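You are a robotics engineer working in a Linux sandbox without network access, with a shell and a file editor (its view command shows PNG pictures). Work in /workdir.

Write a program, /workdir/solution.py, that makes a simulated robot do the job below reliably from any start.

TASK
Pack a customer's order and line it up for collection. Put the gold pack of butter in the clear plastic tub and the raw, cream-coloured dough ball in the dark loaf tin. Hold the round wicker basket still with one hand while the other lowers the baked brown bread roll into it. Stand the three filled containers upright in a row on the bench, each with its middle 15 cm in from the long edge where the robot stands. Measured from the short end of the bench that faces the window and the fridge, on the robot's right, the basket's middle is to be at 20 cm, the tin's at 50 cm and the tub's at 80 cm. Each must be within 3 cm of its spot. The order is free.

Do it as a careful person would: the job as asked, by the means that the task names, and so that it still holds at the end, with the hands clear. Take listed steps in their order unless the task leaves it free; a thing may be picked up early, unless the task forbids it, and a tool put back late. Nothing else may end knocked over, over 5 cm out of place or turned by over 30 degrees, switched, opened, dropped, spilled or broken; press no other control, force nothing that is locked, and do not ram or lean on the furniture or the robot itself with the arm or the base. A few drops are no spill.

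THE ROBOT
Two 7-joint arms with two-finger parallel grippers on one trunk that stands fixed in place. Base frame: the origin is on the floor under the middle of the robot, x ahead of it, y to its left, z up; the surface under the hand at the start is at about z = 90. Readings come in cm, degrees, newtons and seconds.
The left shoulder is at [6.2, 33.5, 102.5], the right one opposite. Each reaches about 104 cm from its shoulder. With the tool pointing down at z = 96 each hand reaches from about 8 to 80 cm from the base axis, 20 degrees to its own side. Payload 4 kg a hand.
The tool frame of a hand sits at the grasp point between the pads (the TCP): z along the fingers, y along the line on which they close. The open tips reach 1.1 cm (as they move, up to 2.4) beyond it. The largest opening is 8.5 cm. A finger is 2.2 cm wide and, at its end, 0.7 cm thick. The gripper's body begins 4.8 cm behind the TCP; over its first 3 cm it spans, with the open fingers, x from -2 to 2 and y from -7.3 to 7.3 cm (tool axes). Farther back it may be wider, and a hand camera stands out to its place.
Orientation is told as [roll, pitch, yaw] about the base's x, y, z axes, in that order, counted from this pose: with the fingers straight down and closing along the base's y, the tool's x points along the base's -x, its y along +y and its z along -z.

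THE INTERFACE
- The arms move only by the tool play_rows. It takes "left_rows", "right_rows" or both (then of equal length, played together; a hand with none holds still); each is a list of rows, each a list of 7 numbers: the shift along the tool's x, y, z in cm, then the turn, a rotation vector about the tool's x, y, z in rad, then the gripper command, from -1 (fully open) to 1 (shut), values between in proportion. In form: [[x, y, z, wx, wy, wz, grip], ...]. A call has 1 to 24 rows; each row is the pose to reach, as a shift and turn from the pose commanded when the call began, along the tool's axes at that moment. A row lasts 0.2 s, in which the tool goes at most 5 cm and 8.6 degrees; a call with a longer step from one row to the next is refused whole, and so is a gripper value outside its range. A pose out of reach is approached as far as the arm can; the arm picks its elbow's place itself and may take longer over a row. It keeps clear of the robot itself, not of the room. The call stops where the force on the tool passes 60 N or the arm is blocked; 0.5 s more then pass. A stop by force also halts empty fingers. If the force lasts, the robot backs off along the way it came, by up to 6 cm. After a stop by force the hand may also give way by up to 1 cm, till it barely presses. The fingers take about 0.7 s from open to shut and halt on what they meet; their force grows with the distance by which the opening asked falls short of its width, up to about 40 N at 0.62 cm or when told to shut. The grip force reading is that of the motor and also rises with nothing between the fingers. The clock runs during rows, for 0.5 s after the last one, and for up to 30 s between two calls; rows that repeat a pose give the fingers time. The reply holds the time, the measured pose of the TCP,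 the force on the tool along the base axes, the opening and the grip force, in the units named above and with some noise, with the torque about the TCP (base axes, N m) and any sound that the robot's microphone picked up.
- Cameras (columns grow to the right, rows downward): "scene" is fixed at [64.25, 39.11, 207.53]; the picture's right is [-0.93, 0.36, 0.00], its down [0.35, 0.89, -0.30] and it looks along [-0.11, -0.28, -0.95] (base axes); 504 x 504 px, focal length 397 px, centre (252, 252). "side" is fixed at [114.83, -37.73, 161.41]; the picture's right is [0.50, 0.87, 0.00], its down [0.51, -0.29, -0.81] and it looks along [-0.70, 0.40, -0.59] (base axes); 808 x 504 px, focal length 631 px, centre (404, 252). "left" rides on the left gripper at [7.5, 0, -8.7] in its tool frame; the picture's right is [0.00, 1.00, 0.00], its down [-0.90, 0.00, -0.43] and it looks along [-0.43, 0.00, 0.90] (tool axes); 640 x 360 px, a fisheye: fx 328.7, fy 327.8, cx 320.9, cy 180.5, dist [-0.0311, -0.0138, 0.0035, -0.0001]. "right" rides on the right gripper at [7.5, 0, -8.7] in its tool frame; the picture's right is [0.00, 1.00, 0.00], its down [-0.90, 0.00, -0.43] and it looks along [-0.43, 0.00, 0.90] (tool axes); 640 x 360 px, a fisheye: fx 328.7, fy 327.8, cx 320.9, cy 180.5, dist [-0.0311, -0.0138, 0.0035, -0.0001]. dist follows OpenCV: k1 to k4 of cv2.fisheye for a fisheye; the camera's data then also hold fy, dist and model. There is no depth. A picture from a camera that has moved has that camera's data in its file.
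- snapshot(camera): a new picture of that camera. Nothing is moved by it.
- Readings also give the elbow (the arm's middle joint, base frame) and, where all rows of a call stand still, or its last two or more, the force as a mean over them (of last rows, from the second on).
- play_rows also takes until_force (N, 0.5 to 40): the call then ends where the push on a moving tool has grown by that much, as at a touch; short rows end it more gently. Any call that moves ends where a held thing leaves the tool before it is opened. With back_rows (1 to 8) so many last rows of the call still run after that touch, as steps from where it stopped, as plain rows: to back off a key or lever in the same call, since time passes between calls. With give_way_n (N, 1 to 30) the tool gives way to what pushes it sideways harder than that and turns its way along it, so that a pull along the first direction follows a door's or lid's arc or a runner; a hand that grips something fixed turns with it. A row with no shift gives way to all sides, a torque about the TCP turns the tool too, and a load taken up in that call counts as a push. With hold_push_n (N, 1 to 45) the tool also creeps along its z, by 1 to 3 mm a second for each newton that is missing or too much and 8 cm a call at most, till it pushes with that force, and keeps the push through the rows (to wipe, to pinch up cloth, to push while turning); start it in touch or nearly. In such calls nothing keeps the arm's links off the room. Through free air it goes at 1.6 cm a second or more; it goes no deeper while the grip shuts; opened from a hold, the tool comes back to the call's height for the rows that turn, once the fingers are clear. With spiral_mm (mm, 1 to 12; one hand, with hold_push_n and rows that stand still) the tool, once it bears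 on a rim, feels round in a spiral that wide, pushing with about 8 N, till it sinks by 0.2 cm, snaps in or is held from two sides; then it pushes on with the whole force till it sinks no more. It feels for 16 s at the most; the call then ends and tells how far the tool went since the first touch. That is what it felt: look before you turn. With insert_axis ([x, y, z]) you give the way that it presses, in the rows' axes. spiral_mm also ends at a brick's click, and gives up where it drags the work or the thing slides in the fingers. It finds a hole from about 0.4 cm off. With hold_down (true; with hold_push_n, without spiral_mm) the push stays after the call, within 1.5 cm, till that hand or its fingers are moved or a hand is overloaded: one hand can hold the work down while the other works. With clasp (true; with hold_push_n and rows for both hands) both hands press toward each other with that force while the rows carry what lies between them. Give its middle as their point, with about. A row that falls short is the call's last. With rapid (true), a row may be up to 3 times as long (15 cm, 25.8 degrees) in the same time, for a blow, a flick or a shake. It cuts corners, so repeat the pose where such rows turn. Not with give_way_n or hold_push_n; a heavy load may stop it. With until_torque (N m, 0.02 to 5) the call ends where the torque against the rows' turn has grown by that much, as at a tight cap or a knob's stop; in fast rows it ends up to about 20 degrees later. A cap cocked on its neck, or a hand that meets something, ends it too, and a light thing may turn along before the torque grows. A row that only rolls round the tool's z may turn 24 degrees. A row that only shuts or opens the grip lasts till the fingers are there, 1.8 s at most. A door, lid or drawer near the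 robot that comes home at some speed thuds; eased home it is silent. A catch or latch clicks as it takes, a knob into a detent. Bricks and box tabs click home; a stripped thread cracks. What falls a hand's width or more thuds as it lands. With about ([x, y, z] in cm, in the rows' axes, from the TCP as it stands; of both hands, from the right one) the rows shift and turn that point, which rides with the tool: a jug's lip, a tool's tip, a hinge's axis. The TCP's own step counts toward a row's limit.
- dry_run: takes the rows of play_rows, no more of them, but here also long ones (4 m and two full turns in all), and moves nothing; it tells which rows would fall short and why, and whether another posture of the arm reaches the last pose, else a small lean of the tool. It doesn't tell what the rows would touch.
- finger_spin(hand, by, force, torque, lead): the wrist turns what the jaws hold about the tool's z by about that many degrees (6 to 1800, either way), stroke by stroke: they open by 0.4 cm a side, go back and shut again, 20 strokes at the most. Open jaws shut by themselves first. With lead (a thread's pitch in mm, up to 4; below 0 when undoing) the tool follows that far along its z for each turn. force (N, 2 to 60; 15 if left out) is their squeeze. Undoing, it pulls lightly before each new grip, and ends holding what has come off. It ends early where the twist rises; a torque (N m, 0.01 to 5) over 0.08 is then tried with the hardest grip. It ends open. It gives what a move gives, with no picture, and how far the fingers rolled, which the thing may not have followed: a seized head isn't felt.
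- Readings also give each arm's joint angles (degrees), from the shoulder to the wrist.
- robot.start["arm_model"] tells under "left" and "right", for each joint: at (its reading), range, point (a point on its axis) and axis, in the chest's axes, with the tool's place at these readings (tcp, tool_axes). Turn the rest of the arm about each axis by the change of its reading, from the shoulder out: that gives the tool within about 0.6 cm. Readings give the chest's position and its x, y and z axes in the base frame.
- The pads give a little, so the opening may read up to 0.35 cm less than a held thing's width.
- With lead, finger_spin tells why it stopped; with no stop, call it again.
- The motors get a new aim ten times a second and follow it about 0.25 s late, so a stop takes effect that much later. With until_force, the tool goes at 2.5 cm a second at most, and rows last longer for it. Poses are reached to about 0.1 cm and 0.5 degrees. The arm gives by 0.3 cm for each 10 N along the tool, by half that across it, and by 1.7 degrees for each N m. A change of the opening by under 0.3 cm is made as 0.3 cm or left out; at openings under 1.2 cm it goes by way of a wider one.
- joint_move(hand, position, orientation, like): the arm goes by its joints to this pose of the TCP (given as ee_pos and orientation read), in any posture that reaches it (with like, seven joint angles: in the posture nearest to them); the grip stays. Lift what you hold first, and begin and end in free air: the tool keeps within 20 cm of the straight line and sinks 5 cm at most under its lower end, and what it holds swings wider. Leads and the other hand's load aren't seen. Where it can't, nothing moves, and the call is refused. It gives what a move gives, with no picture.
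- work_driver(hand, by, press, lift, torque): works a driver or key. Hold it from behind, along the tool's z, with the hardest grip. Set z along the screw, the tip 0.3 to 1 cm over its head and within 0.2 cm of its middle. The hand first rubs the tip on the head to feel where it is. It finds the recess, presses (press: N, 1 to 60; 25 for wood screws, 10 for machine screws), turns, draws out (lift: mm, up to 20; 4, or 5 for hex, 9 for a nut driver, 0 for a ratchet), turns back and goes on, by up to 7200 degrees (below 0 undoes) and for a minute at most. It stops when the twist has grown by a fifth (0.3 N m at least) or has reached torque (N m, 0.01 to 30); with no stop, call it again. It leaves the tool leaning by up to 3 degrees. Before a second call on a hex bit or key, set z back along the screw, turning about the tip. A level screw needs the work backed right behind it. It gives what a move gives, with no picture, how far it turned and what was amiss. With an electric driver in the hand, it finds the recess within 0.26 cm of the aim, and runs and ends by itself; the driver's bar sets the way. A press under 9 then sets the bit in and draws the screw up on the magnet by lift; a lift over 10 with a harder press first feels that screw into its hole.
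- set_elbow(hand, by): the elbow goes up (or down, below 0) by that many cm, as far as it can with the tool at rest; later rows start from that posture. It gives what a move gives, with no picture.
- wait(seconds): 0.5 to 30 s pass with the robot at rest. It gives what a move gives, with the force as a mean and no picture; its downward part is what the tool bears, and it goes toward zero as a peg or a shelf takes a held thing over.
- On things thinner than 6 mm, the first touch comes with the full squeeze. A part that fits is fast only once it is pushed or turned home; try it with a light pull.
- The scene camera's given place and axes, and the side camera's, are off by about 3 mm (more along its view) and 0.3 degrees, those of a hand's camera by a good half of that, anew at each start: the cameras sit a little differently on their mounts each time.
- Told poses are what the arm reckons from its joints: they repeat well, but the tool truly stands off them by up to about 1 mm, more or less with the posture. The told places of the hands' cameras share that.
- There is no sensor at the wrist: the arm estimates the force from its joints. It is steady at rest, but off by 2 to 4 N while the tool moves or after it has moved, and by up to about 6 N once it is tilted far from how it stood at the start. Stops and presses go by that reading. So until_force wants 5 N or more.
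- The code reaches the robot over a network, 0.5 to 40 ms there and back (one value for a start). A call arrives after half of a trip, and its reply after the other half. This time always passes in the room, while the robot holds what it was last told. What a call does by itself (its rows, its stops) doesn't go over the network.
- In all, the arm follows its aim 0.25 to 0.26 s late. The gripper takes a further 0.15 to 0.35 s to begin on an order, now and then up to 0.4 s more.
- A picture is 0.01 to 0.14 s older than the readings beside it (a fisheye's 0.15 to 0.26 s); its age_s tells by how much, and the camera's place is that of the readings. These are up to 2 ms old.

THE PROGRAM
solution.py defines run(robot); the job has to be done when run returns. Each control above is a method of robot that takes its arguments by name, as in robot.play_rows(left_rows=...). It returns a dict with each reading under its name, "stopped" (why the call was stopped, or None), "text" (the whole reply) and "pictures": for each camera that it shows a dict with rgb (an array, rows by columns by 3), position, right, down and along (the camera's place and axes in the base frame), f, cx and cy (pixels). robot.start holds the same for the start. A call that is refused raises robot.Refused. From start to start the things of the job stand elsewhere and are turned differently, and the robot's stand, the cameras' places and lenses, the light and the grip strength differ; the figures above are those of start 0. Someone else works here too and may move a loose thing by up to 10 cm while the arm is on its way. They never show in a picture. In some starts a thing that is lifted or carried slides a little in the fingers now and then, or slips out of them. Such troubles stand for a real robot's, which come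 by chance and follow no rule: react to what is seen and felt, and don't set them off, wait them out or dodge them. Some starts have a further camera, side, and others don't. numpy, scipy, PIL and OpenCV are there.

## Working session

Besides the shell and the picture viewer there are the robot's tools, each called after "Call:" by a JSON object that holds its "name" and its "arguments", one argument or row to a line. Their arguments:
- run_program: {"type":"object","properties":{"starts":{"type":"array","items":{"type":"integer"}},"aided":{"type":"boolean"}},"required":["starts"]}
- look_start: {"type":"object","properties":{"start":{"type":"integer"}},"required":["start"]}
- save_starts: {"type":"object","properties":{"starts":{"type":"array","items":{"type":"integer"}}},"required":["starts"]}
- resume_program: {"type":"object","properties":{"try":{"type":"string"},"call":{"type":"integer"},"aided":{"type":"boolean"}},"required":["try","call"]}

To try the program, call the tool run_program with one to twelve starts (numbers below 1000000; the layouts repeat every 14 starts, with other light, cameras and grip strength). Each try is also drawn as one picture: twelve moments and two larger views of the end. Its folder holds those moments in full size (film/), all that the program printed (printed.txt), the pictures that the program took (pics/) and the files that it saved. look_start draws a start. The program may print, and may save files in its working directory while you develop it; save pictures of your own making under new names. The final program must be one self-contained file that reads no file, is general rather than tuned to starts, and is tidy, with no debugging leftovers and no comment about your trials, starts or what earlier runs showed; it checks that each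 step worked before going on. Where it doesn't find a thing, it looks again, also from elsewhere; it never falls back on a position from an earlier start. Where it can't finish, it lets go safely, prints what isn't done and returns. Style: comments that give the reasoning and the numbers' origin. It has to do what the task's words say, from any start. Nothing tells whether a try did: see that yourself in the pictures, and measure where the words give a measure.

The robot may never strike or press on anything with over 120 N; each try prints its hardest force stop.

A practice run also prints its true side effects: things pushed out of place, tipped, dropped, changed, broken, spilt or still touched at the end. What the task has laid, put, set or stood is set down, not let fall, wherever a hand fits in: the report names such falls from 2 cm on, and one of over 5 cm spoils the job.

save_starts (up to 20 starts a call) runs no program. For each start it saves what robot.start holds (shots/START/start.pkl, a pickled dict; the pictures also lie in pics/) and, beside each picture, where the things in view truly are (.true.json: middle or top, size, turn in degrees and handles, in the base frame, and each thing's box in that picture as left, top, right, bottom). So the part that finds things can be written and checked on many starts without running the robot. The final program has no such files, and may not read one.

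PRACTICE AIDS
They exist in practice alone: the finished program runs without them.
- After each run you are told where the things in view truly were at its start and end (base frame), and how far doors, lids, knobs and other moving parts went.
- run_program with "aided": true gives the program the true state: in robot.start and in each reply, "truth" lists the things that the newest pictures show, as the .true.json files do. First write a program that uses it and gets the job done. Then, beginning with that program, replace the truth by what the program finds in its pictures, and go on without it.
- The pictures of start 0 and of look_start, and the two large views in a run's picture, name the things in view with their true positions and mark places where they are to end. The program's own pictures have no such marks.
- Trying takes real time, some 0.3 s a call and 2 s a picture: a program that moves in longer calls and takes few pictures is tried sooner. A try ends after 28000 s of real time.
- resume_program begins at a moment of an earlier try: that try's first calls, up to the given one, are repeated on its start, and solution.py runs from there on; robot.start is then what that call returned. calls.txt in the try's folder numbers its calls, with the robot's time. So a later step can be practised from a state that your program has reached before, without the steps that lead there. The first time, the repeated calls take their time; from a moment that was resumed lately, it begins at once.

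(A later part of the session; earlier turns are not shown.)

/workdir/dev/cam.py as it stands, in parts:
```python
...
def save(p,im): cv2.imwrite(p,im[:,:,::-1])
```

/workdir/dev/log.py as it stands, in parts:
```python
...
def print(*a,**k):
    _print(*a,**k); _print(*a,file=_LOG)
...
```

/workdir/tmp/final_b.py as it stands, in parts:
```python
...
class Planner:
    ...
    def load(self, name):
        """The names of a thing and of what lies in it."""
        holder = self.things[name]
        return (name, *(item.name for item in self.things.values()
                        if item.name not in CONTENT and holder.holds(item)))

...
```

View /workdir/tmp/ends_022.png

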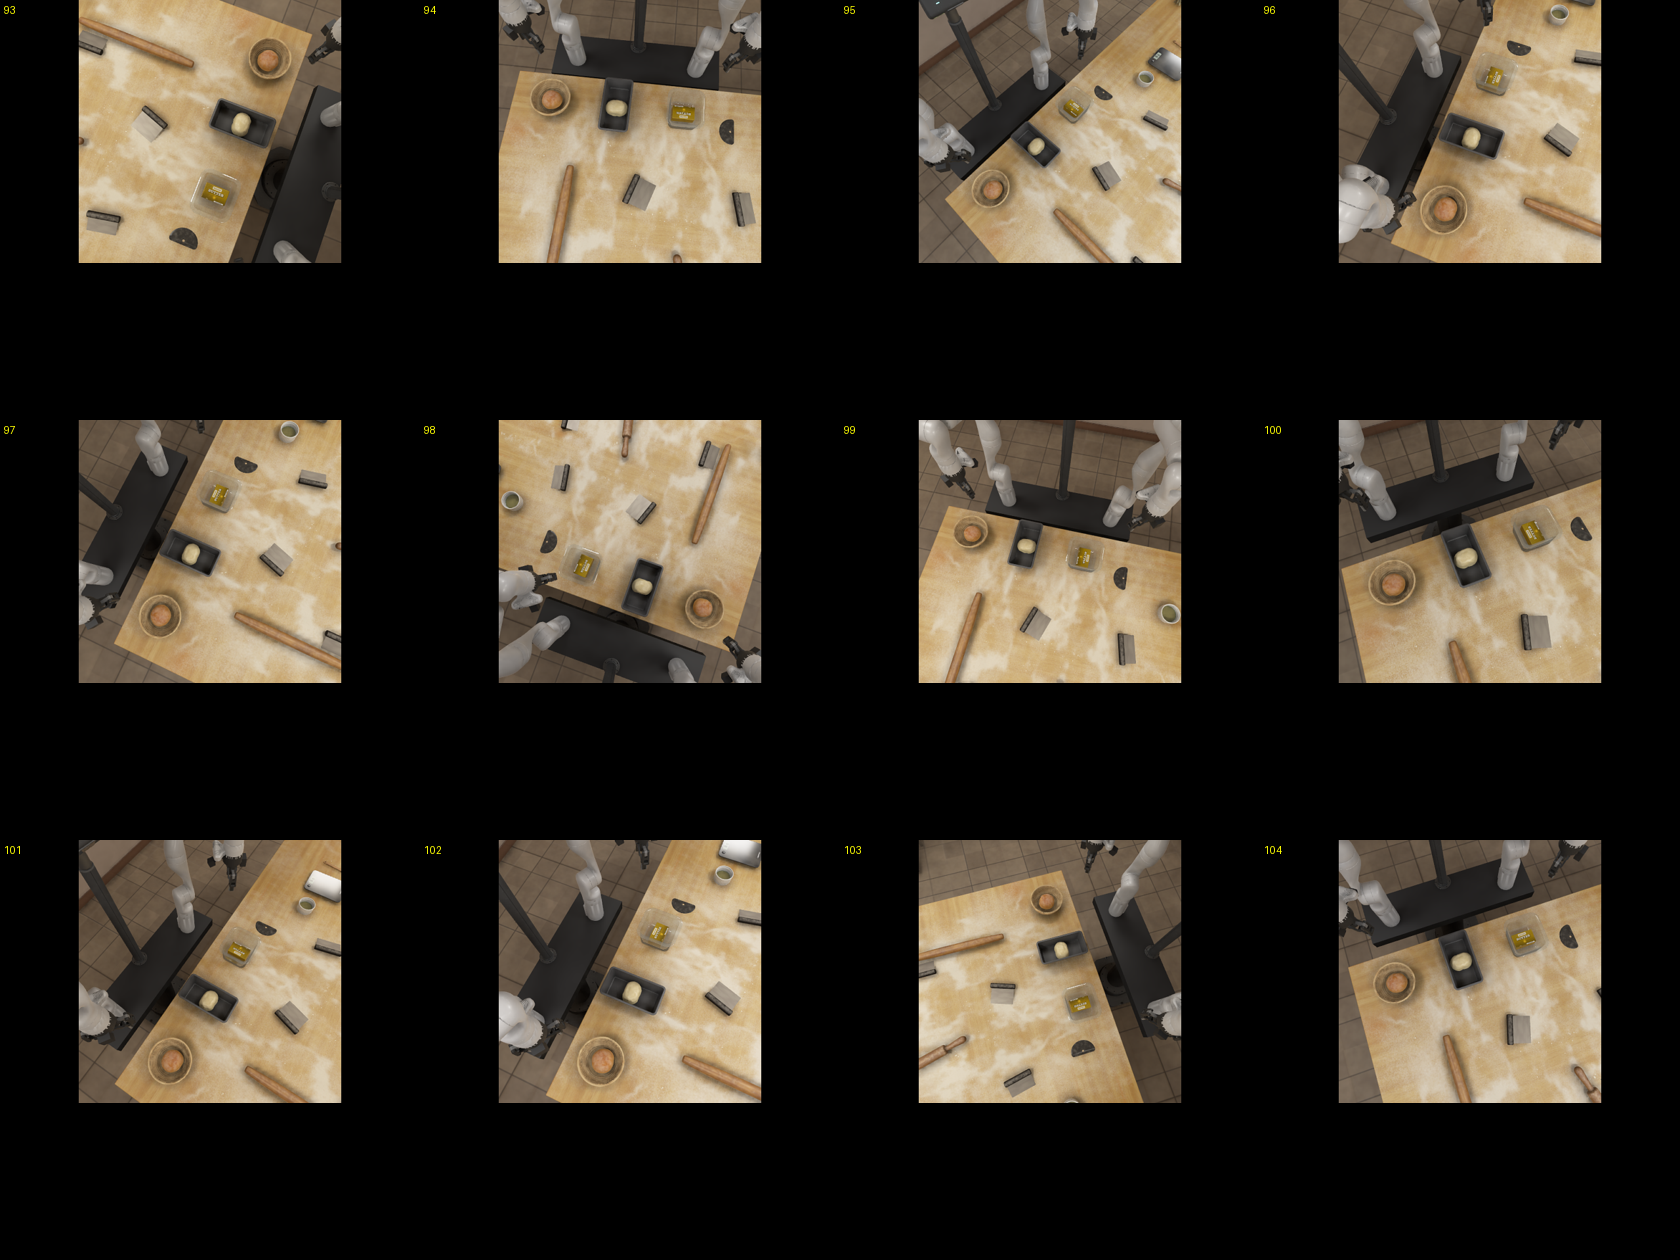

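Call:
{"name": "run_program", "arguments": {
  "starts": [105,106,107,108,109,110,111,112,113,114,119,133]
}}

```text
start 105: the program ran to its end; ended at 420 s after 309 calls; force stops 0; side effects: none; picture: runs/023_start105/film.png
truly, at the start (base frame, cm): butter pack middle [55.4, 11.1, 92.0], turned 161.0 degrees; dough tub middle [72.0, 17.0, 95.0], turned 180.0 degrees; bench top top [101.0, 43.0, 90.0], turned 180.0 degrees; dough ball middle [83.2, -17.9, 92.1]; loaf tin middle [57.9, -13.4, 93.5], turned 180.0 degrees; proving basket middle [67.4, -44.3, 93.2], turned 22.0 degrees; bread roll middle [41.3, -28.2, 92.3]
truly, at the end (base frame, cm): butter pack middle [50.3, 19.7, 92.4], turned 90.0 degrees; dough tub middle [50.2, 19.8, 95.0], turned 180.0 degrees; bench top top [101.0, 43.0, 90.0], turned 180.0 degrees; dough ball middle [50.1, -10.4, 92.6]; loaf tin middle [50.3, -10.3, 93.5], turned 180.0 degrees; proving basket middle [49.7, -40.7, 93.2], turned 21.0 degrees; bread roll middle [49.9, -41.2, 92.9]; bowl scraper middle [55.0, 39.7, 90.2], turned 180.0 degrees
Trying anew: stopped in row 5 (left hand): the held thing left the tool; the commanded pose is now the measured one.

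start 106: the program ran to its end; ended at 368 s after 258 calls; force stops 0; side effects: none; picture: runs/023_start106/film.png
truly, at the start (base frame, cm): butter pack middle [64.1, 34.6, 92.0], turned 179.0 degrees; dough tub middle [62.0, 22.0, 95.0], turned 180.0 degrees; bench top top [91.0, 48.0, 90.0], turned 180.0 degrees; dough ball middle [73.2, -12.9, 92.1]; loaf tin middle [44.7, 0.8, 93.5], turned 180.0 degrees; proving basket middle [55.2, -18.0, 93.2], turned -165.0 degrees; bread roll middle [37.0, -24.6, 92.3]; bowl scraper middle [45.0, 44.7, 90.2], turned 180.0 degrees; ramekin middle [58.0, 69.0, 92.3], turned 180.0 degrees; kitchen scale tare button middle [53.9, 84.5, 91.9], slid to -0.0 (shut 0.0, open 0.2)
truly, at the end (base frame, cm): butter pack middle [39.7, 24.2, 92.4], turned 85.0 degrees; dough tub middle [39.7, 24.1, 95.0], turned 180.0 degrees; bench top top [91.0, 48.0, 90.0], turned 180.0 degrees; dough ball middle [39.7, -5.2, 92.7]; loaf tin middle [40.0, -5.4, 93.5], turned -180.0 degrees; proving basket middle [39.5, -35.2, 93.2], turned -158.0 degrees; bread roll middle [39.8, -35.3, 92.9]; bowl scraper middle [45.0, 44.7, 90.2], turned 180.0 degrees
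truly, parts that move: kitchen scale tare button slides from 0 (shut) to 2 (open) mm: -0 at the start, -0 to -0 on the way, -0 at the end

start 107: the program ran to its end; ended at 354 s after 264 calls; force stops 0; side effects: none; picture: runs/023_start107/film.png
truly, at the start (base frame, cm): butter pack middle [63.5, 41.4, 92.0], turned 144.0 degrees; dough tub middle [67.2, 23.1, 95.0], turned -99.0 degrees; bench top top [96.0, 43.0, 90.0], turned 180.0 degrees; dough ball middle [78.2, -17.9, 92.1]; loaf tin middle [56.8, -7.2, 93.5], turned 180.0 degrees; proving basket middle [61.1, -28.1, 93.2], turned 90.0 degrees; bread roll middle [40.3, -32.3, 92.3]; bowl scraper middle [50.0, 39.7, 90.2], turned 180.0 degrees
truly, at the end (base frame, cm): butter pack middle [44.8, 19.3, 92.4], turned 180.0 degrees; dough tub middle [45.0, 19.5, 95.0], turned -90.0 degrees; bench top top [96.0, 43.0, 90.0], turned 180.0 degrees; dough ball middle [45.2, -10.9, 92.7]; loaf tin middle [45.2, -10.9, 93.5], turned -180.0 degrees; proving basket middle [44.8, -40.8, 93.2], turned 89.0 degrees; bread roll middle [44.6, -41.1, 92.9]; bowl scraper middle [50.0, 39.7, 90.2], turned 180.0 degrees
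Trying anew: the tin stands otherwise than was planned for.

start 108: the program ran to its end; ended at 327 s after 245 calls; force stops 0; side effects: none; picture: runs/023_start108/film.png
truly, at the start (base frame, cm): butter pack middle [30.6, 15.9, 92.0], turned -123.0 degrees; dough tub middle [63.8, 30.4, 95.0], turned -44.0 degrees; bench top top [91.0, 48.0, 90.0], turned 180.0 degrees; dough ball middle [73.2, -12.9, 92.1]; loaf tin middle [48.0, -7.2, 93.5], turned 180.0 degrees; proving basket middle [57.0, -28.0, 93.2], turned 180.0 degrees; bread roll middle [36.1, -32.4, 92.3]
truly, at the end (base frame, cm): butter pack middle [40.2, 24.4, 92.4], turned -90.0 degrees; dough tub middle [40.0, 24.3, 95.0], turned 0.0 degrees; bench top top [91.0, 48.0, 90.0], turned 180.0 degrees; dough ball middle [40.4, -5.7, 92.7]; loaf tin middle [40.3, -5.7, 93.5], turned 180.0 degrees; proving basket middle [40.0, -35.4, 93.2], turned -176.0 degrees; bread roll middle [40.1, -35.9, 92.9]; bowl scraper middle [45.0, 44.7, 90.2], turned 180.0 degrees

start 109: the program ran to its end; ended at 349 s after 250 calls; force stops 0; side effects: none; picture: runs/023_start109/film.png
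truly, at the start (base frame, cm): butter pack middle [30.8, 17.4, 92.0], turned 68.0 degrees; dough tub middle [66.3, 30.5, 95.0], turned 130.0 degrees; dough ball middle [73.2, -12.9, 92.1]; loaf tin middle [51.0, -6.4, 93.5], turned 180.0 degrees; proving basket middle [54.9, -27.9, 93.2], turned 107.0 degrees; bread roll middle [32.2, -26.2, 92.3]
truly, at the end (base frame, cm): butter pack middle [40.2, 24.3, 92.4], turned 1.0 degrees; dough tub middle [40.2, 24.3, 95.0], turned 90.0 degrees; bench top top [91.0, 48.0, 90.0], turned 180.0 degrees; dough ball middle [39.7, -5.7, 92.7]; loaf tin middle [39.6, -5.9, 93.5], turned 180.0 degrees; proving basket middle [39.4, -35.6, 93.2], turned 104.0 degrees; bread roll middle [39.9, -34.9, 92.9]; bowl scraper middle [45.0, 44.7, 90.2], turned 180.0 degrees

start 110: the program ran to its end; ended at 318 s after 245 calls; force stops 0; side effects: none; picture: runs/023_start110/film.png
truly, at the start (base frame, cm): butter pack middle [33.4, 25.2, 92.0], turned -99.0 degrees; dough tub middle [62.0, 27.0, 95.0], turned 180.0 degrees; dough ball middle [73.2, -7.9, 92.1]; loaf tin middle [46.2, 4.3, 93.5], turned 180.0 degrees; proving basket middle [55.2, -28.8, 93.2], turned 86.0 degrees; bread roll middle [49.5, -8.8, 92.3]
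truly, at the end (base frame, cm): butter pack middle [39.5, 29.7, 92.4], turned -90.0 degrees; dough tub middle [39.6, 29.5, 95.0], turned 180.0 degrees; bench top top [91.0, 53.0, 90.0], turned 180.0 degrees; dough ball middle [40.4, -0.6, 92.7]; loaf tin middle [40.0, -0.7, 93.5], turned -180.0 degrees; proving basket middle [39.7, -30.5, 93.2], turned 85.0 degrees; bread roll middle [39.8, -30.5, 92.9]; bowl scraper middle [45.0, 49.7, 90.2], turned 180.0 degrees

start 111: the program ran to its end; ended at 342 s after 245 calls; force stops 0; side effects: none; picture: runs/023_start111/film.png
truly, at the start (base frame, cm): butter pack middle [51.9, 28.0, 92.0], turned 114.0 degrees; dough tub middle [67.0, 22.0, 95.0], turned -180.0 degrees; bench top top [96.0, 48.0, 90.0], turned -180.0 degrees; dough ball middle [78.2, -12.9, 92.1]; loaf tin middle [57.1, -17.8, 93.5], turned -180.0 degrees; proving basket middle [60.0, -37.7, 93.2], turned 88.0 degrees; bread roll middle [38.4, -37.3, 92.3]
truly, at the end (base frame, cm): butter pack middle [45.5, 24.1, 92.4], turned 90.0 degrees; dough tub middle [45.2, 24.0, 95.0], turned 179.0 degrees; bench top top [96.0, 48.0, 90.0], turned -180.0 degrees; dough ball middle [45.1, -6.3, 92.7]; loaf tin middle [45.1, -6.1, 93.5], turned 179.0 degrees; proving basket middle [44.3, -36.0, 93.2], turned 91.0 degrees; bread roll middle [44.3, -36.2, 92.9]; bowl scraper middle [50.0, 44.7, 90.2], turned -180.0 degrees

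start 112: the program ran to its end; ended at 349 s after 260 calls; force stops 0; side effects: none; picture: runs/023_start112/film.png
truly, at the start (base frame, cm): butter pack middle [47.1, 59.6, 92.0], turned 167.0 degrees; dough tub middle [63.3, 31.8, 95.0], turned -91.0 degrees; bench top top [91.0, 53.0, 90.0], turned 180.0 degrees; dough ball middle [73.2, -7.9, 92.1]; loaf tin middle [52.5, -2.7, 93.5], turned 180.0 degrees; proving basket middle [57.0, -23.0, 93.2], turned 180.0 degrees; bread roll middle [39.7, -31.1, 92.3]
truly, at the end (base frame, cm): butter pack middle [40.3, 29.4, 92.4], turned 177.0 degrees; dough tub middle [40.2, 29.5, 95.0], turned -90.0 degrees; bench top top [91.0, 53.0, 90.0], turned 180.0 degrees; dough ball middle [40.2, -0.4, 92.7]; loaf tin middle [40.3, -0.5, 93.5], turned 180.0 degrees; proving basket middle [39.5, -30.9, 93.2], turned -170.0 degrees; bread roll middle [39.1, -31.0, 92.9]; bowl scraper middle [45.0, 49.7, 90.2], turned 180.0 degrees
truly, parts that move: kitchen scale tare button slides from 0 (shut) to 2 (open) mm: -0 at the start, -0 to -0 on the way, -0 at the end
Trying anew: the basket stands otherwise than was planned for.

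start 113: the program ran to its end; ended at 330 s after 245 calls; force stops 0; side effects: none; picture: runs/023_start113/film.png
truly, at the start (base frame, cm): butter pack middle [42.6, 50.6, 92.0], turned 84.0 degrees; dough tub middle [62.5, 22.4, 95.0], turned 106.0 degrees; bench top top [91.0, 43.0, 90.0], turned 180.0 degrees; dough ball middle [73.2, -17.9, 92.1]; loaf tin middle [46.9, -9.8, 93.5], turned 180.0 degrees; proving basket middle [55.3, -33.4, 93.2], turned 91.0 degrees; bread roll middle [36.6, -34.2, 92.3]; bowl scraper middle [45.0, 39.7, 90.2], turned 180.0 degrees
truly, at the end (base frame, cm): butter pack middle [39.7, 19.7, 92.4], turned 0.0 degrees; dough tub middle [39.8, 19.7, 95.0], turned 90.0 degrees; bench top top [91.0, 43.0, 90.0], turned 180.0 degrees; dough ball middle [40.1, -10.5, 92.7]; loaf tin middle [40.0, -10.6, 93.5], turned 180.0 degrees; proving basket middle [39.6, -40.6, 93.2], turned 87.0 degrees; bread roll middle [39.6, -40.6, 92.9]; bowl scraper middle [45.0, 39.7, 90.2], turned 180.0 degrees
truly, parts that move: kitchen scale tare button slides from 0 (shut) to 2 (open) mm: -0 at the start, -0 to -0 on the way, -0 at the end

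start 114: the program ran to its end; ended at 345 s after 250 calls; force stops 0; side effects: none; picture: runs/023_start114/film.png
truly, at the start (base frame, cm): butter pack middle [53.2, 34.6, 92.0], turned -170.0 degrees; dough tub middle [65.3, 16.6, 95.0], turned 78.0 degrees; dough ball middle [83.2, -12.9, 92.1]; loaf tin middle [57.0, -2.0, 93.5], turned 180.0 degrees; proving basket middle [60.9, -30.7, 93.2], turned -166.0 degrees; bread roll middle [42.1, -31.1, 92.3]
truly, at the end (base frame, cm): butter pack middle [49.5, 24.0, 92.4], turned -180.0 degrees; dough tub middle [49.6, 24.2, 95.0], turned 90.0 degrees; dough ball middle [49.8, -6.2, 92.6]; loaf tin middle [50.0, -6.2, 93.5], turned -180.0 degrees; proving basket middle [49.9, -35.6, 93.2], turned -162.0 degrees; bread roll middle [49.9, -35.7, 92.9]; bowl scraper middle [55.0, 44.7, 90.2], turned 180.0 degrees

start 119: the program ran to its end; ended at 498 s after 375 calls; force stops 0; side effects: none; picture: runs/023_start119/film.png
truly, at the start (base frame, cm): butter pack middle [55.4, 11.1, 92.0], turned 161.0 degrees; dough tub middle [72.0, 17.0, 95.0], turned 180.0 degrees; dough ball middle [83.2, -17.9, 92.1]; loaf tin middle [57.9, -13.4, 93.5], turned 180.0 degrees; proving basket middle [67.4, -44.3, 93.2], turned 22.0 degrees; bread roll middle [41.3, -28.2, 92.3]
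truly, at the end (base frame, cm): butter pack middle [49.9, 19.4, 93.5], turned -91.0 degrees; dough tub middle [49.9, 19.4, 95.0], turned 180.0 degrees; dough ball middle [50.2, -11.4, 93.5]; loaf tin middle [50.2, -10.8, 93.5], turned -180.0 degrees; proving basket middle [49.4, -40.9, 93.2], turned 21.0 degrees; bread roll middle [49.1, -40.3, 92.9]; bowl scraper middle [55.0, 39.7, 90.2], turned 180.0 degrees
Trying anew: the basket stands otherwise than was planned for.
Trying anew: stopped in row 6 (right hand): the held thing left the tool; the commanded pose is now the measured one.

start 133: the program ran to its end; ended at 390 s after 282 calls; force stops 0; side effects: none; picture: runs/023_start133/film.png
truly, at the start (base frame, cm): butter pack middle [55.4, 11.1, 92.0], turned 161.0 degrees; dough tub middle [72.0, 17.0, 95.0], turned 180.0 degrees; dough ball middle [83.2, -17.9, 92.1]; loaf tin middle [57.9, -13.4, 93.5], turned 180.0 degrees; proving basket middle [67.4, -44.3, 93.2], turned 22.0 degrees; bread roll middle [41.3, -28.2, 92.3]
truly, at the end (base frame, cm): butter pack middle [49.7, 19.4, 92.4], turned 90.0 degrees; dough tub middle [49.8, 19.4, 95.0], turned 180.0 degrees; dough ball middle [49.9, -11.0, 93.1]; loaf tin middle [49.9, -10.7, 93.5], turned -180.0 degrees; proving basket middle [50.1, -41.0, 93.2], turned 18.0 degrees; bread roll middle [50.0, -40.9, 92.9]; bowl scraper middle [55.0, 39.7, 90.2], turned 180.0 degrees
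```

View /workdir/runs/023_start119/film.png

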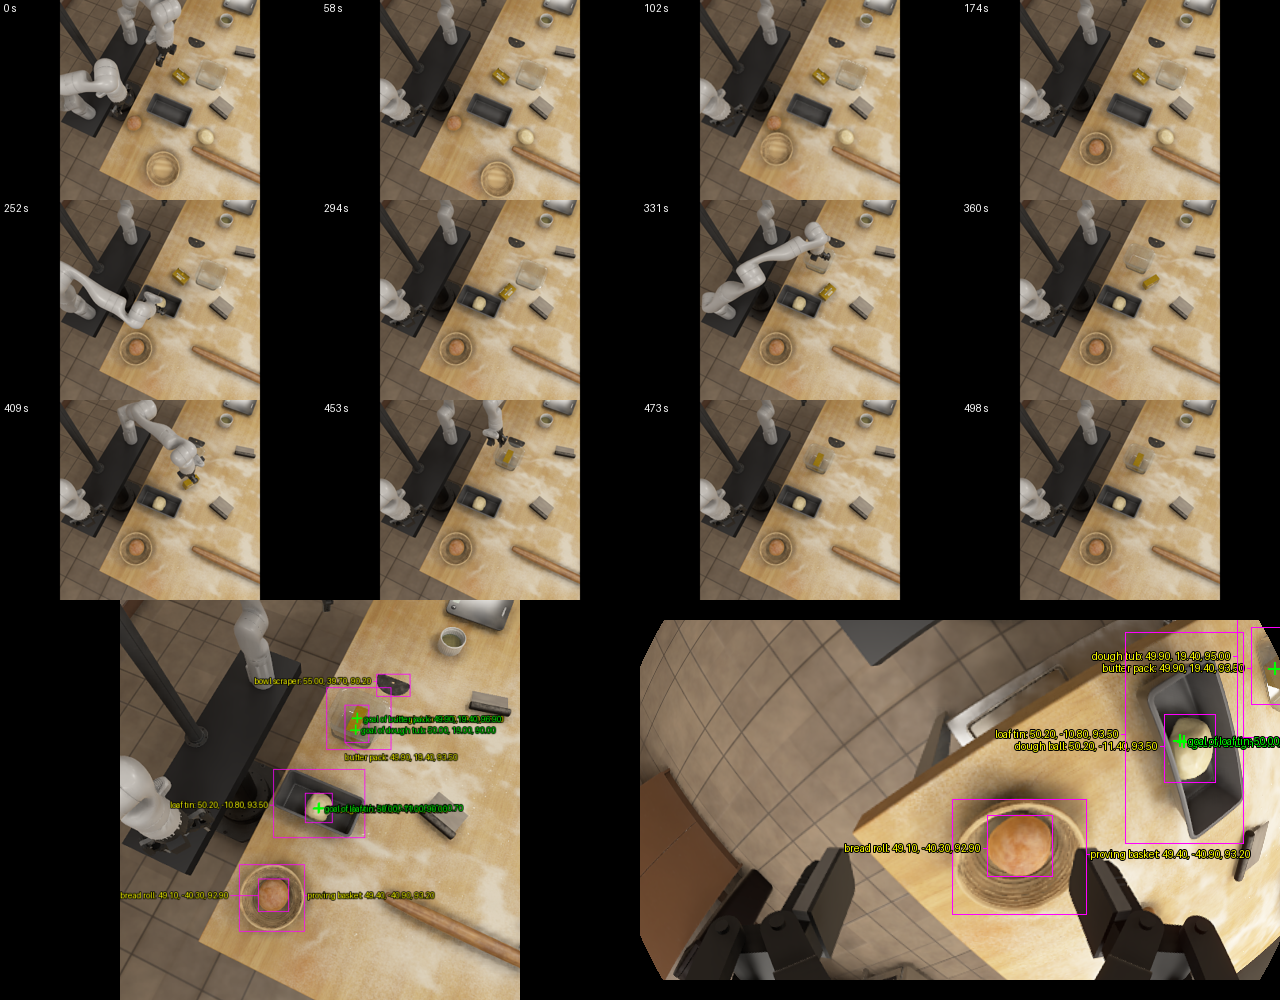

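View /workdir/runs/023_start105/film.png

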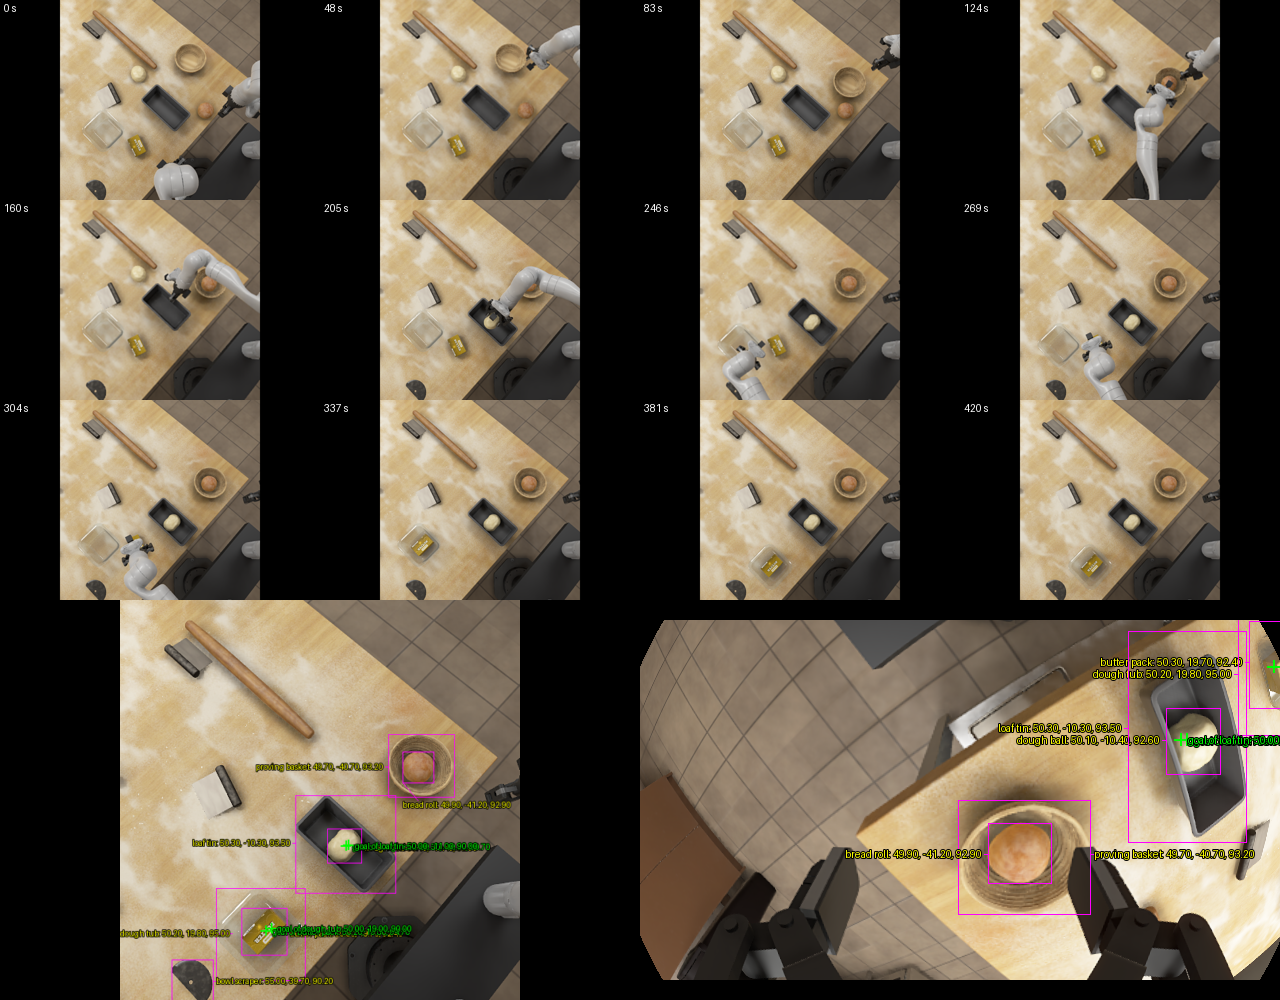

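```bash
cd /workdir; cat dev/show.py; ls runs/023_start119/pics | tr '\n' ' ' | sed 's/[0-9]*_[a-z]*\.json//g' | fold -w 200 | head -20; grep -v snapshot runs/023_start119/calls.txt | cut -c1-110 | sed -n '1,12p'
```

```text
import sys,pickle,cv2,numpy as np
run=sys.argv[1]; ims=[]
for n in sys.argv[2:]:
    d=pickle.load(open('/workdir/runs/%s/d%03d.pkl'%(run,int(n)),'rb'))
    im=cv2.imdecode(d['pic']['png'],1)[...,::-1]
    im=cv2.resize(np.ascontiguousarray(im),(int(im.shape[1]*360/im.shape[0]),360))
    c=np.zeros((360,640,3),np.uint8); c[:,:im.shape[1]]=im[:,:640]; cv2.putText(c,n,(5,20),0,0.7,(0,0,255),2); ims.append(c)
    print(n,d['cam'],[(t['name'],t['centre'],t.get('size'),t.get('turn')) for t in d['truth'] if 'dough ball' in t['name'] or 'tin' in t['name']])
if len(ims)%2: ims.append(np.zeros_like(ims[0]))
cv2.imwrite('/workdir/tmp/a.png',np.vstack([np.hstack(ims[i:i+2]) for i in range(0,len(ims),2)]))
 000_left.png  000_right.png  000_scene.png  000_side.png  003_left.png  007_left.png  011_right.png  015_right.png  020_scene.png  021_side.png  022_left.png  023_right.png  028_right.png  033_scene.
png  034_side.png  035_left.png  036_right.png  040_right.png  041_scene.png  044_right.png  045_scene.png  051_scene.png  052_side.png  053_left.png  054_right.png  059_right.png  060_scene.png  063_
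right.png  064_scene.png  077_right.png  078_scene.png  085_scene.png  086_side.png  087_left.png  088_right.png  093_right.png  094_scene.png  097_right.png  098_scene.png  106_left.png  107_scene.pn
g  110_left.png  111_scene.png  124_left.png  125_scene.png  133_scene.png  134_side.png  135_left.png  136_right.png  139_right.png  140_scene.png  143_right.png  144_scene.png  156_right.png  157_sc
ene.png  160_scene.png  161_side.png  162_left.png  163_right.png  166_right.png  167_scene.png  170_right.png  171_scene.png  174_right.png  175_scene.png  183_right.png  184_scene.png  193_right.png
  194_scene.png  197_scene.png  198_side.png  199_left.png  200_right.png  204_right.png  205_scene.png  208_right.png  209_scene.png  221_right.png  222_scene.png  225_scene.png  226_side.png  227_le
ft.png  228_right.png  231_left.png  232_scene.png  235_left.png  236_scene.png  248_left.png  249_scene.png  252_scene.png  253_side.png  254_left.png  255_right.png  258_right.png  259_scene.png  26
2_right.png  263_scene.png  266_right.png  267_scene.png  283_scene.png  284_side.png  285_left.png  286_right.png  289_left.png  290_scene.png  293_left.png  294_scene.png  305_left.png  306_scene.pn
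g  309_scene.png  310_side.png  311_left.png  312_right.png  316_left.png  317_scene.png  320_left.png  321_scene.png  324_left.png  325_scene.png  332_left.png  333_scene.png  340_left.png  341_scene
.png  345_scene.png  346_side.png  347_left.png  348_right.png  351_left.png  352_scene.png  355_left.png  356_scene.png  367_left.png  368_scene.png  371_scene.png  372_side.png  373_left.png  374_ri
ght.png  377_left.png  380_left.png  384_right.png  387_right.png  390_scene.png  391_side.png  392_left.png  393_right.png  395_scene.png  396_side.png  397_left.png  398_right.png 1 1.4 s play_rows
2 2.4 s wait
4 4.9 s play_rows
5 5.9 s wait
7 7.4 s play_rows
8 8.5 s play_rows
9 9.5 s wait
11 12.0 s play_rows
12 13.0 s wait
14 14.6 s play_rows
15 18.4 s joint_move
16 19.4 s wait
```

```bash
cd /workdir; ls runs/023_start133/pics/*right.png | xargs -n1 basename | tr '\n' ' '; echo; ls runs/023_start105/pics/*[t].png | xargs -n1 basename | tr '\n' ' '
python3 - <<'E'
from PIL import Image, ImageDraw
def sheet(items,out,cols=3):
    ims=[]
    for r,n in items:
        im=Image.open(f'/workdir/runs/{r}/pics/{n}.png').convert('RGB'); im.thumbnail((640,360)); ImageDraw.Draw(im).text((4,4),r+' '+n,fill=(255,0,0)); ims.append(im)
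    W=Image.new('RGB',(640*cols,360*((len(ims)+cols-1)//cols)))
    for i,im in enumerate(ims): W.paste(im,(640*(i%cols),360*(i//cols)))
    W.save(out)
r='023_start119'
sheet([(r,n) for n in ['166_right','170_right','174_right','183_right','193_right','204_right','208_right','221_right','384_right']],'/workdir/tmp/a.png')
E
```

```text
000_right.png 012_right.png 015_right.png 023_right.png 028_right.png 036_right.png 040_right.png 044_right.png 058_right.png 065_right.png 069_right.png 073_right.png 113_right.png 117_right.png 121_right.png 135_right.png 142_right.png 145_right.png 150_right.png 154_right.png 163_right.png 173_right.png 180_right.png 207_right.png 242_right.png 271_right.png 281_right.png 284_right.png 291_right.png 300_right.png 307_right.png 
000_left.png 000_right.png 003_left.png 007_left.png 011_right.png 015_right.png 022_left.png 023_right.png 028_right.png 035_left.png 036_right.png 040_right.png 044_right.png 058_right.png 064_left.png 065_right.png 070_right.png 074_right.png 084_left.png 088_left.png 103_left.png 115_left.png 116_right.png 120_right.png 124_right.png 138_right.png 144_left.png 145_right.png 148_right.png 152_right.png 156_right.png 165_right.png 174_right.png 180_left.png 181_right.png 184_left.png 188_left.png 201_left.png 207_left.png 208_right.png 211_left.png 215_left.png 219_left.png 238_left.png 239_right.png 242_left.png 246_left.png 250_left.png 258_left.png 266_left.png 272_left.png 273_right.png 277_left.png 281_left.png 293_left.png 301_left.png 302_right.png 305_left.png 308_left.png 312_right.png 315_right.png 321_left.png 322_right.png 326_right.png 332_left.png 333_right.png 
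```

View /workdir/tmp/a.png

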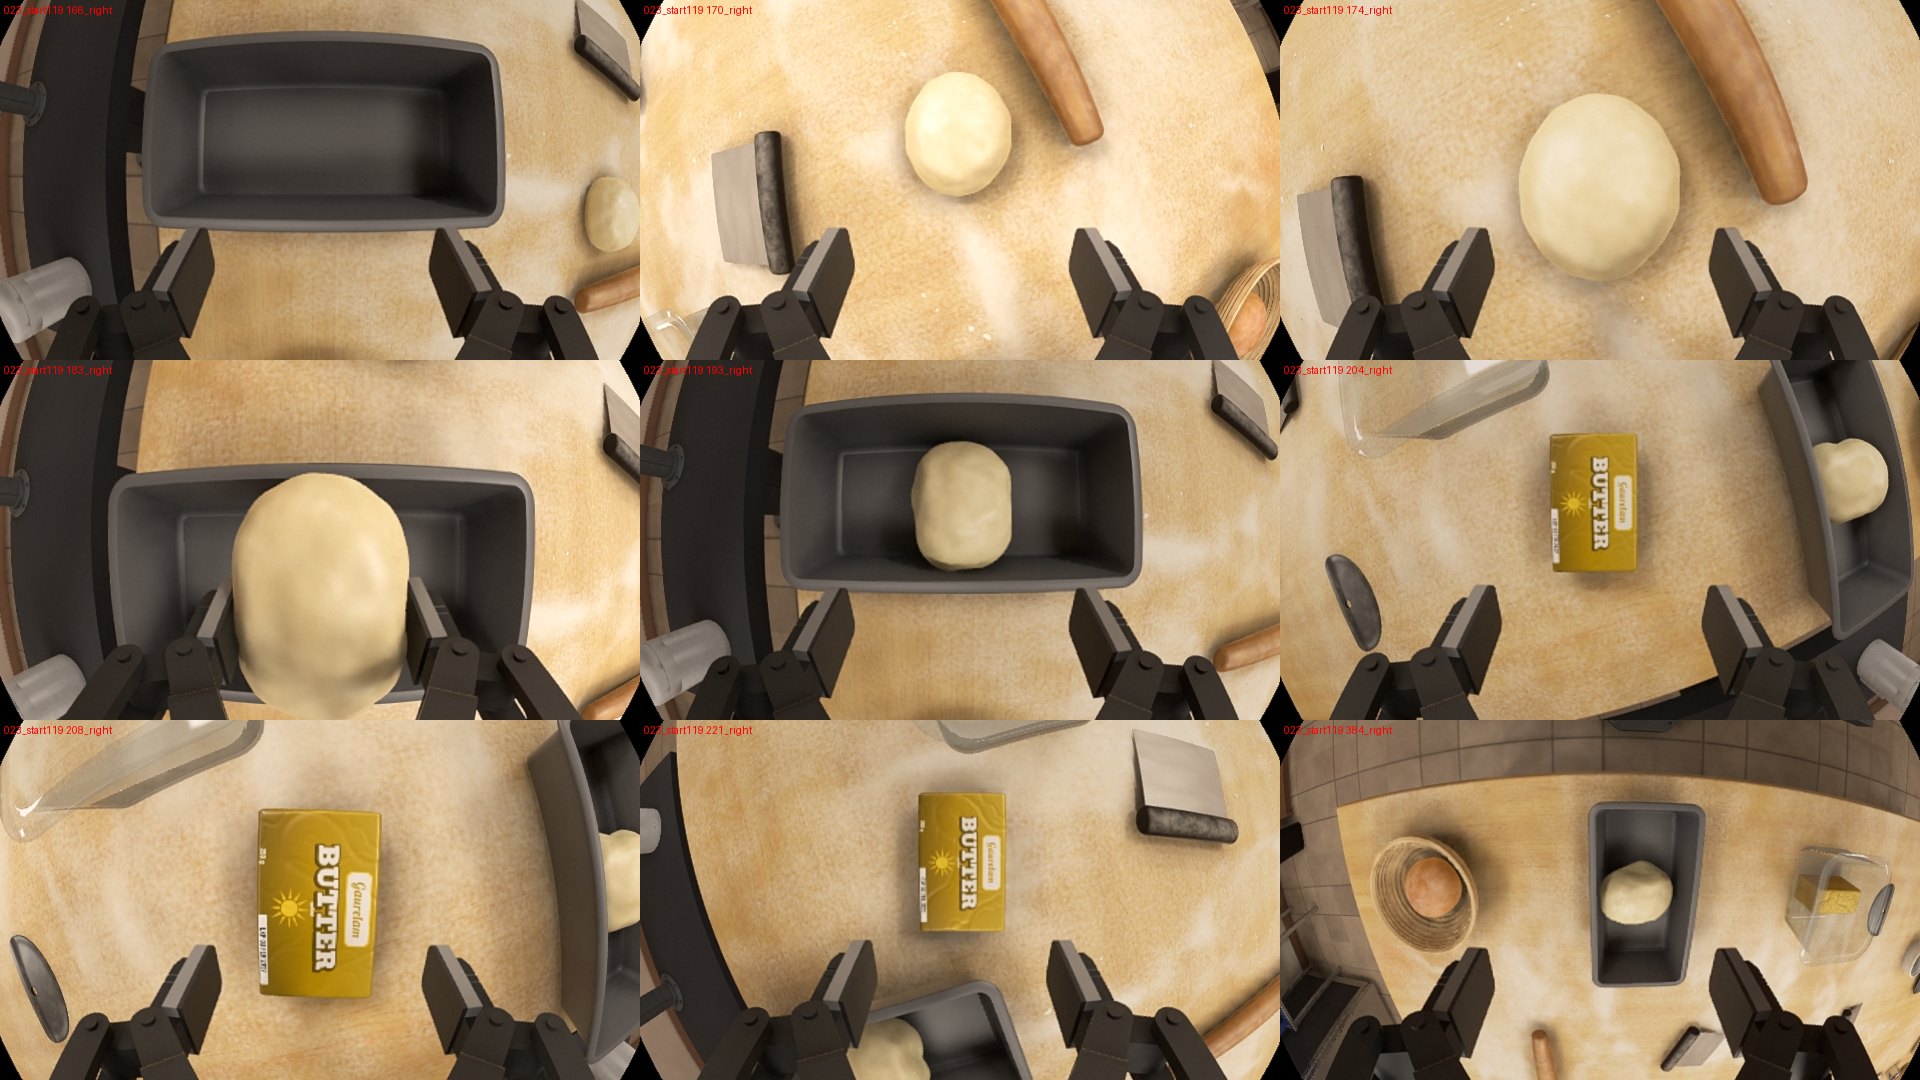

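```bash
cd /workdir; python3 - <<'E'
from PIL import Image, ImageDraw
import json,numpy as np
def sheet(items,out,cols=3):
    ims=[]
    for r,n in items:
        im=Image.open(f'/workdir/runs/{r}/pics/{n}.png').convert('RGB'); im.thumbnail((640,360)); ImageDraw.Draw(im).text((4,4),r+' '+n,fill=(255,0,0)); ims.append(im)
        j=json.load(open(f'/workdir/runs/{r}/pics/{n}.json')); print(r,n,{k:np.round(j[k],2).tolist() for k in ('position','along')}, j.get('time_s'))
    W=Image.new('RGB',(640*cols,360*((len(ims)+cols-1)//cols)))
    for i,im in enumerate(ims): W.paste(im,(640*(i%cols),360*(i//cols)))
    W.save(out)
a='023_start105'; r='023_start119'
sheet([(a,n) for n in ['211_left','219_left','242_left','246_left','250_left','258_left']]+[(r,n) for n in ['262_right','266_right','289_left']],'/workdir/tmp/a.png')
E
sed -n '205,228p' runs/023_start105/calls.txt | cut -c1-120 | tr '\n' ';'; echo; sed -n '245,272p' runs/023_start119/calls.txt | cut -c1-120| tr '\n' ';'; echo; grep -l "left the tool" runs/*/printed.txt runs/*/log.txt 2>/dev/null
```

```text
023_start105 211_left {'position': [68.49, 21.89, 117.65], 'along': [-0.0, 0.16, -0.99]} None
023_start105 219_left {'position': [58.34, 9.82, 110.22], 'along': [-0.16, 0.06, -0.99]} None
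023_start105 242_left {'position': [68.46, 21.8, 117.46], 'along': [0.0, 0.17, -0.99]} None
023_start105 246_left {'position': [56.6, 10.36, 116.86], 'along': [-0.15, 0.05, -0.99]} None
023_start105 250_left {'position': [58.43, 9.76, 110.09], 'along': [-0.16, 0.06, -0.99]} None
023_start105 258_left {'position': [68.39, 17.98, 116.62], 'along': [0.01, 0.17, -0.99]} None
023_start119 262_right {'position': [63.18, 3.93, 116.94], 'along': [-0.06, -0.15, -0.99]} None
023_start119 266_right {'position': [63.82, 5.88, 110.04], 'along': [-0.06, -0.15, -0.99]} None
023_start119 289_left {'position': [57.54, 29.49, 120.95], 'along': [-0.43, -0.12, -0.89]} None
205 281.0 s wait;206 282.0 s wait;207 283.1 s wait;208 284.1 s wait;209 286.2 s play_rows;210 287.7 s play_rows;211 292.4 s play_rows;212 293.4 s wait;213 293.5 s snapshot;214 293.5 s snapshot;215 293.6 s snapshot;216 293.6 s snapshot;217 298.6 s play_rows;218 299.6 s wait;219 299.6 s snapshot;220 299.7 s snapshot;221 303.2 s play_rows;222 304.2 s wait;223 304.3 s snapshot;224 304.3 s snapshot;225 305.9 s play_rows;226 306.9 s wait;227 307.0 s snapshot;228 307.0 s snapshot;
245 336.9 s snapshot;246 338.4 s play_rows;247 341.4 s play_rows;248 343.5 s play_rows;249 345.8 s play_rows;250 347.2 s play_rows;251 348.2 s wait;252 349.2 s wait;253 350.2 s wait;254 351.2 s wait;255 352.2 s wait;256 353.2 s wait;257 355.3 s play_rows;258 359.4 s play_rows;259 360.4 s wait;260 360.4 s snapshot;261 360.4 s snapshot;262 360.4 s snapshot;263 360.4 s snapshot;264 367.9 s play_rows;265 368.9 s wait;266 368.9 s snapshot;267 369.0 s snapshot;268 370.4 s play_rows;269 371.4 s wait;270 371.4 s snapshot;271 371.4 s snapshot;272 373.6 s play_rows;
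runs/003_start0/printed.txt
runs/011_start59/printed.txt
runs/020_start86/printed.txt
runs/021_start86/printed.txt
runs/023_start105/printed.txt
runs/023_start119/printed.txt
runs/011_start59/log.txt
runs/021_start86/log.txt
```

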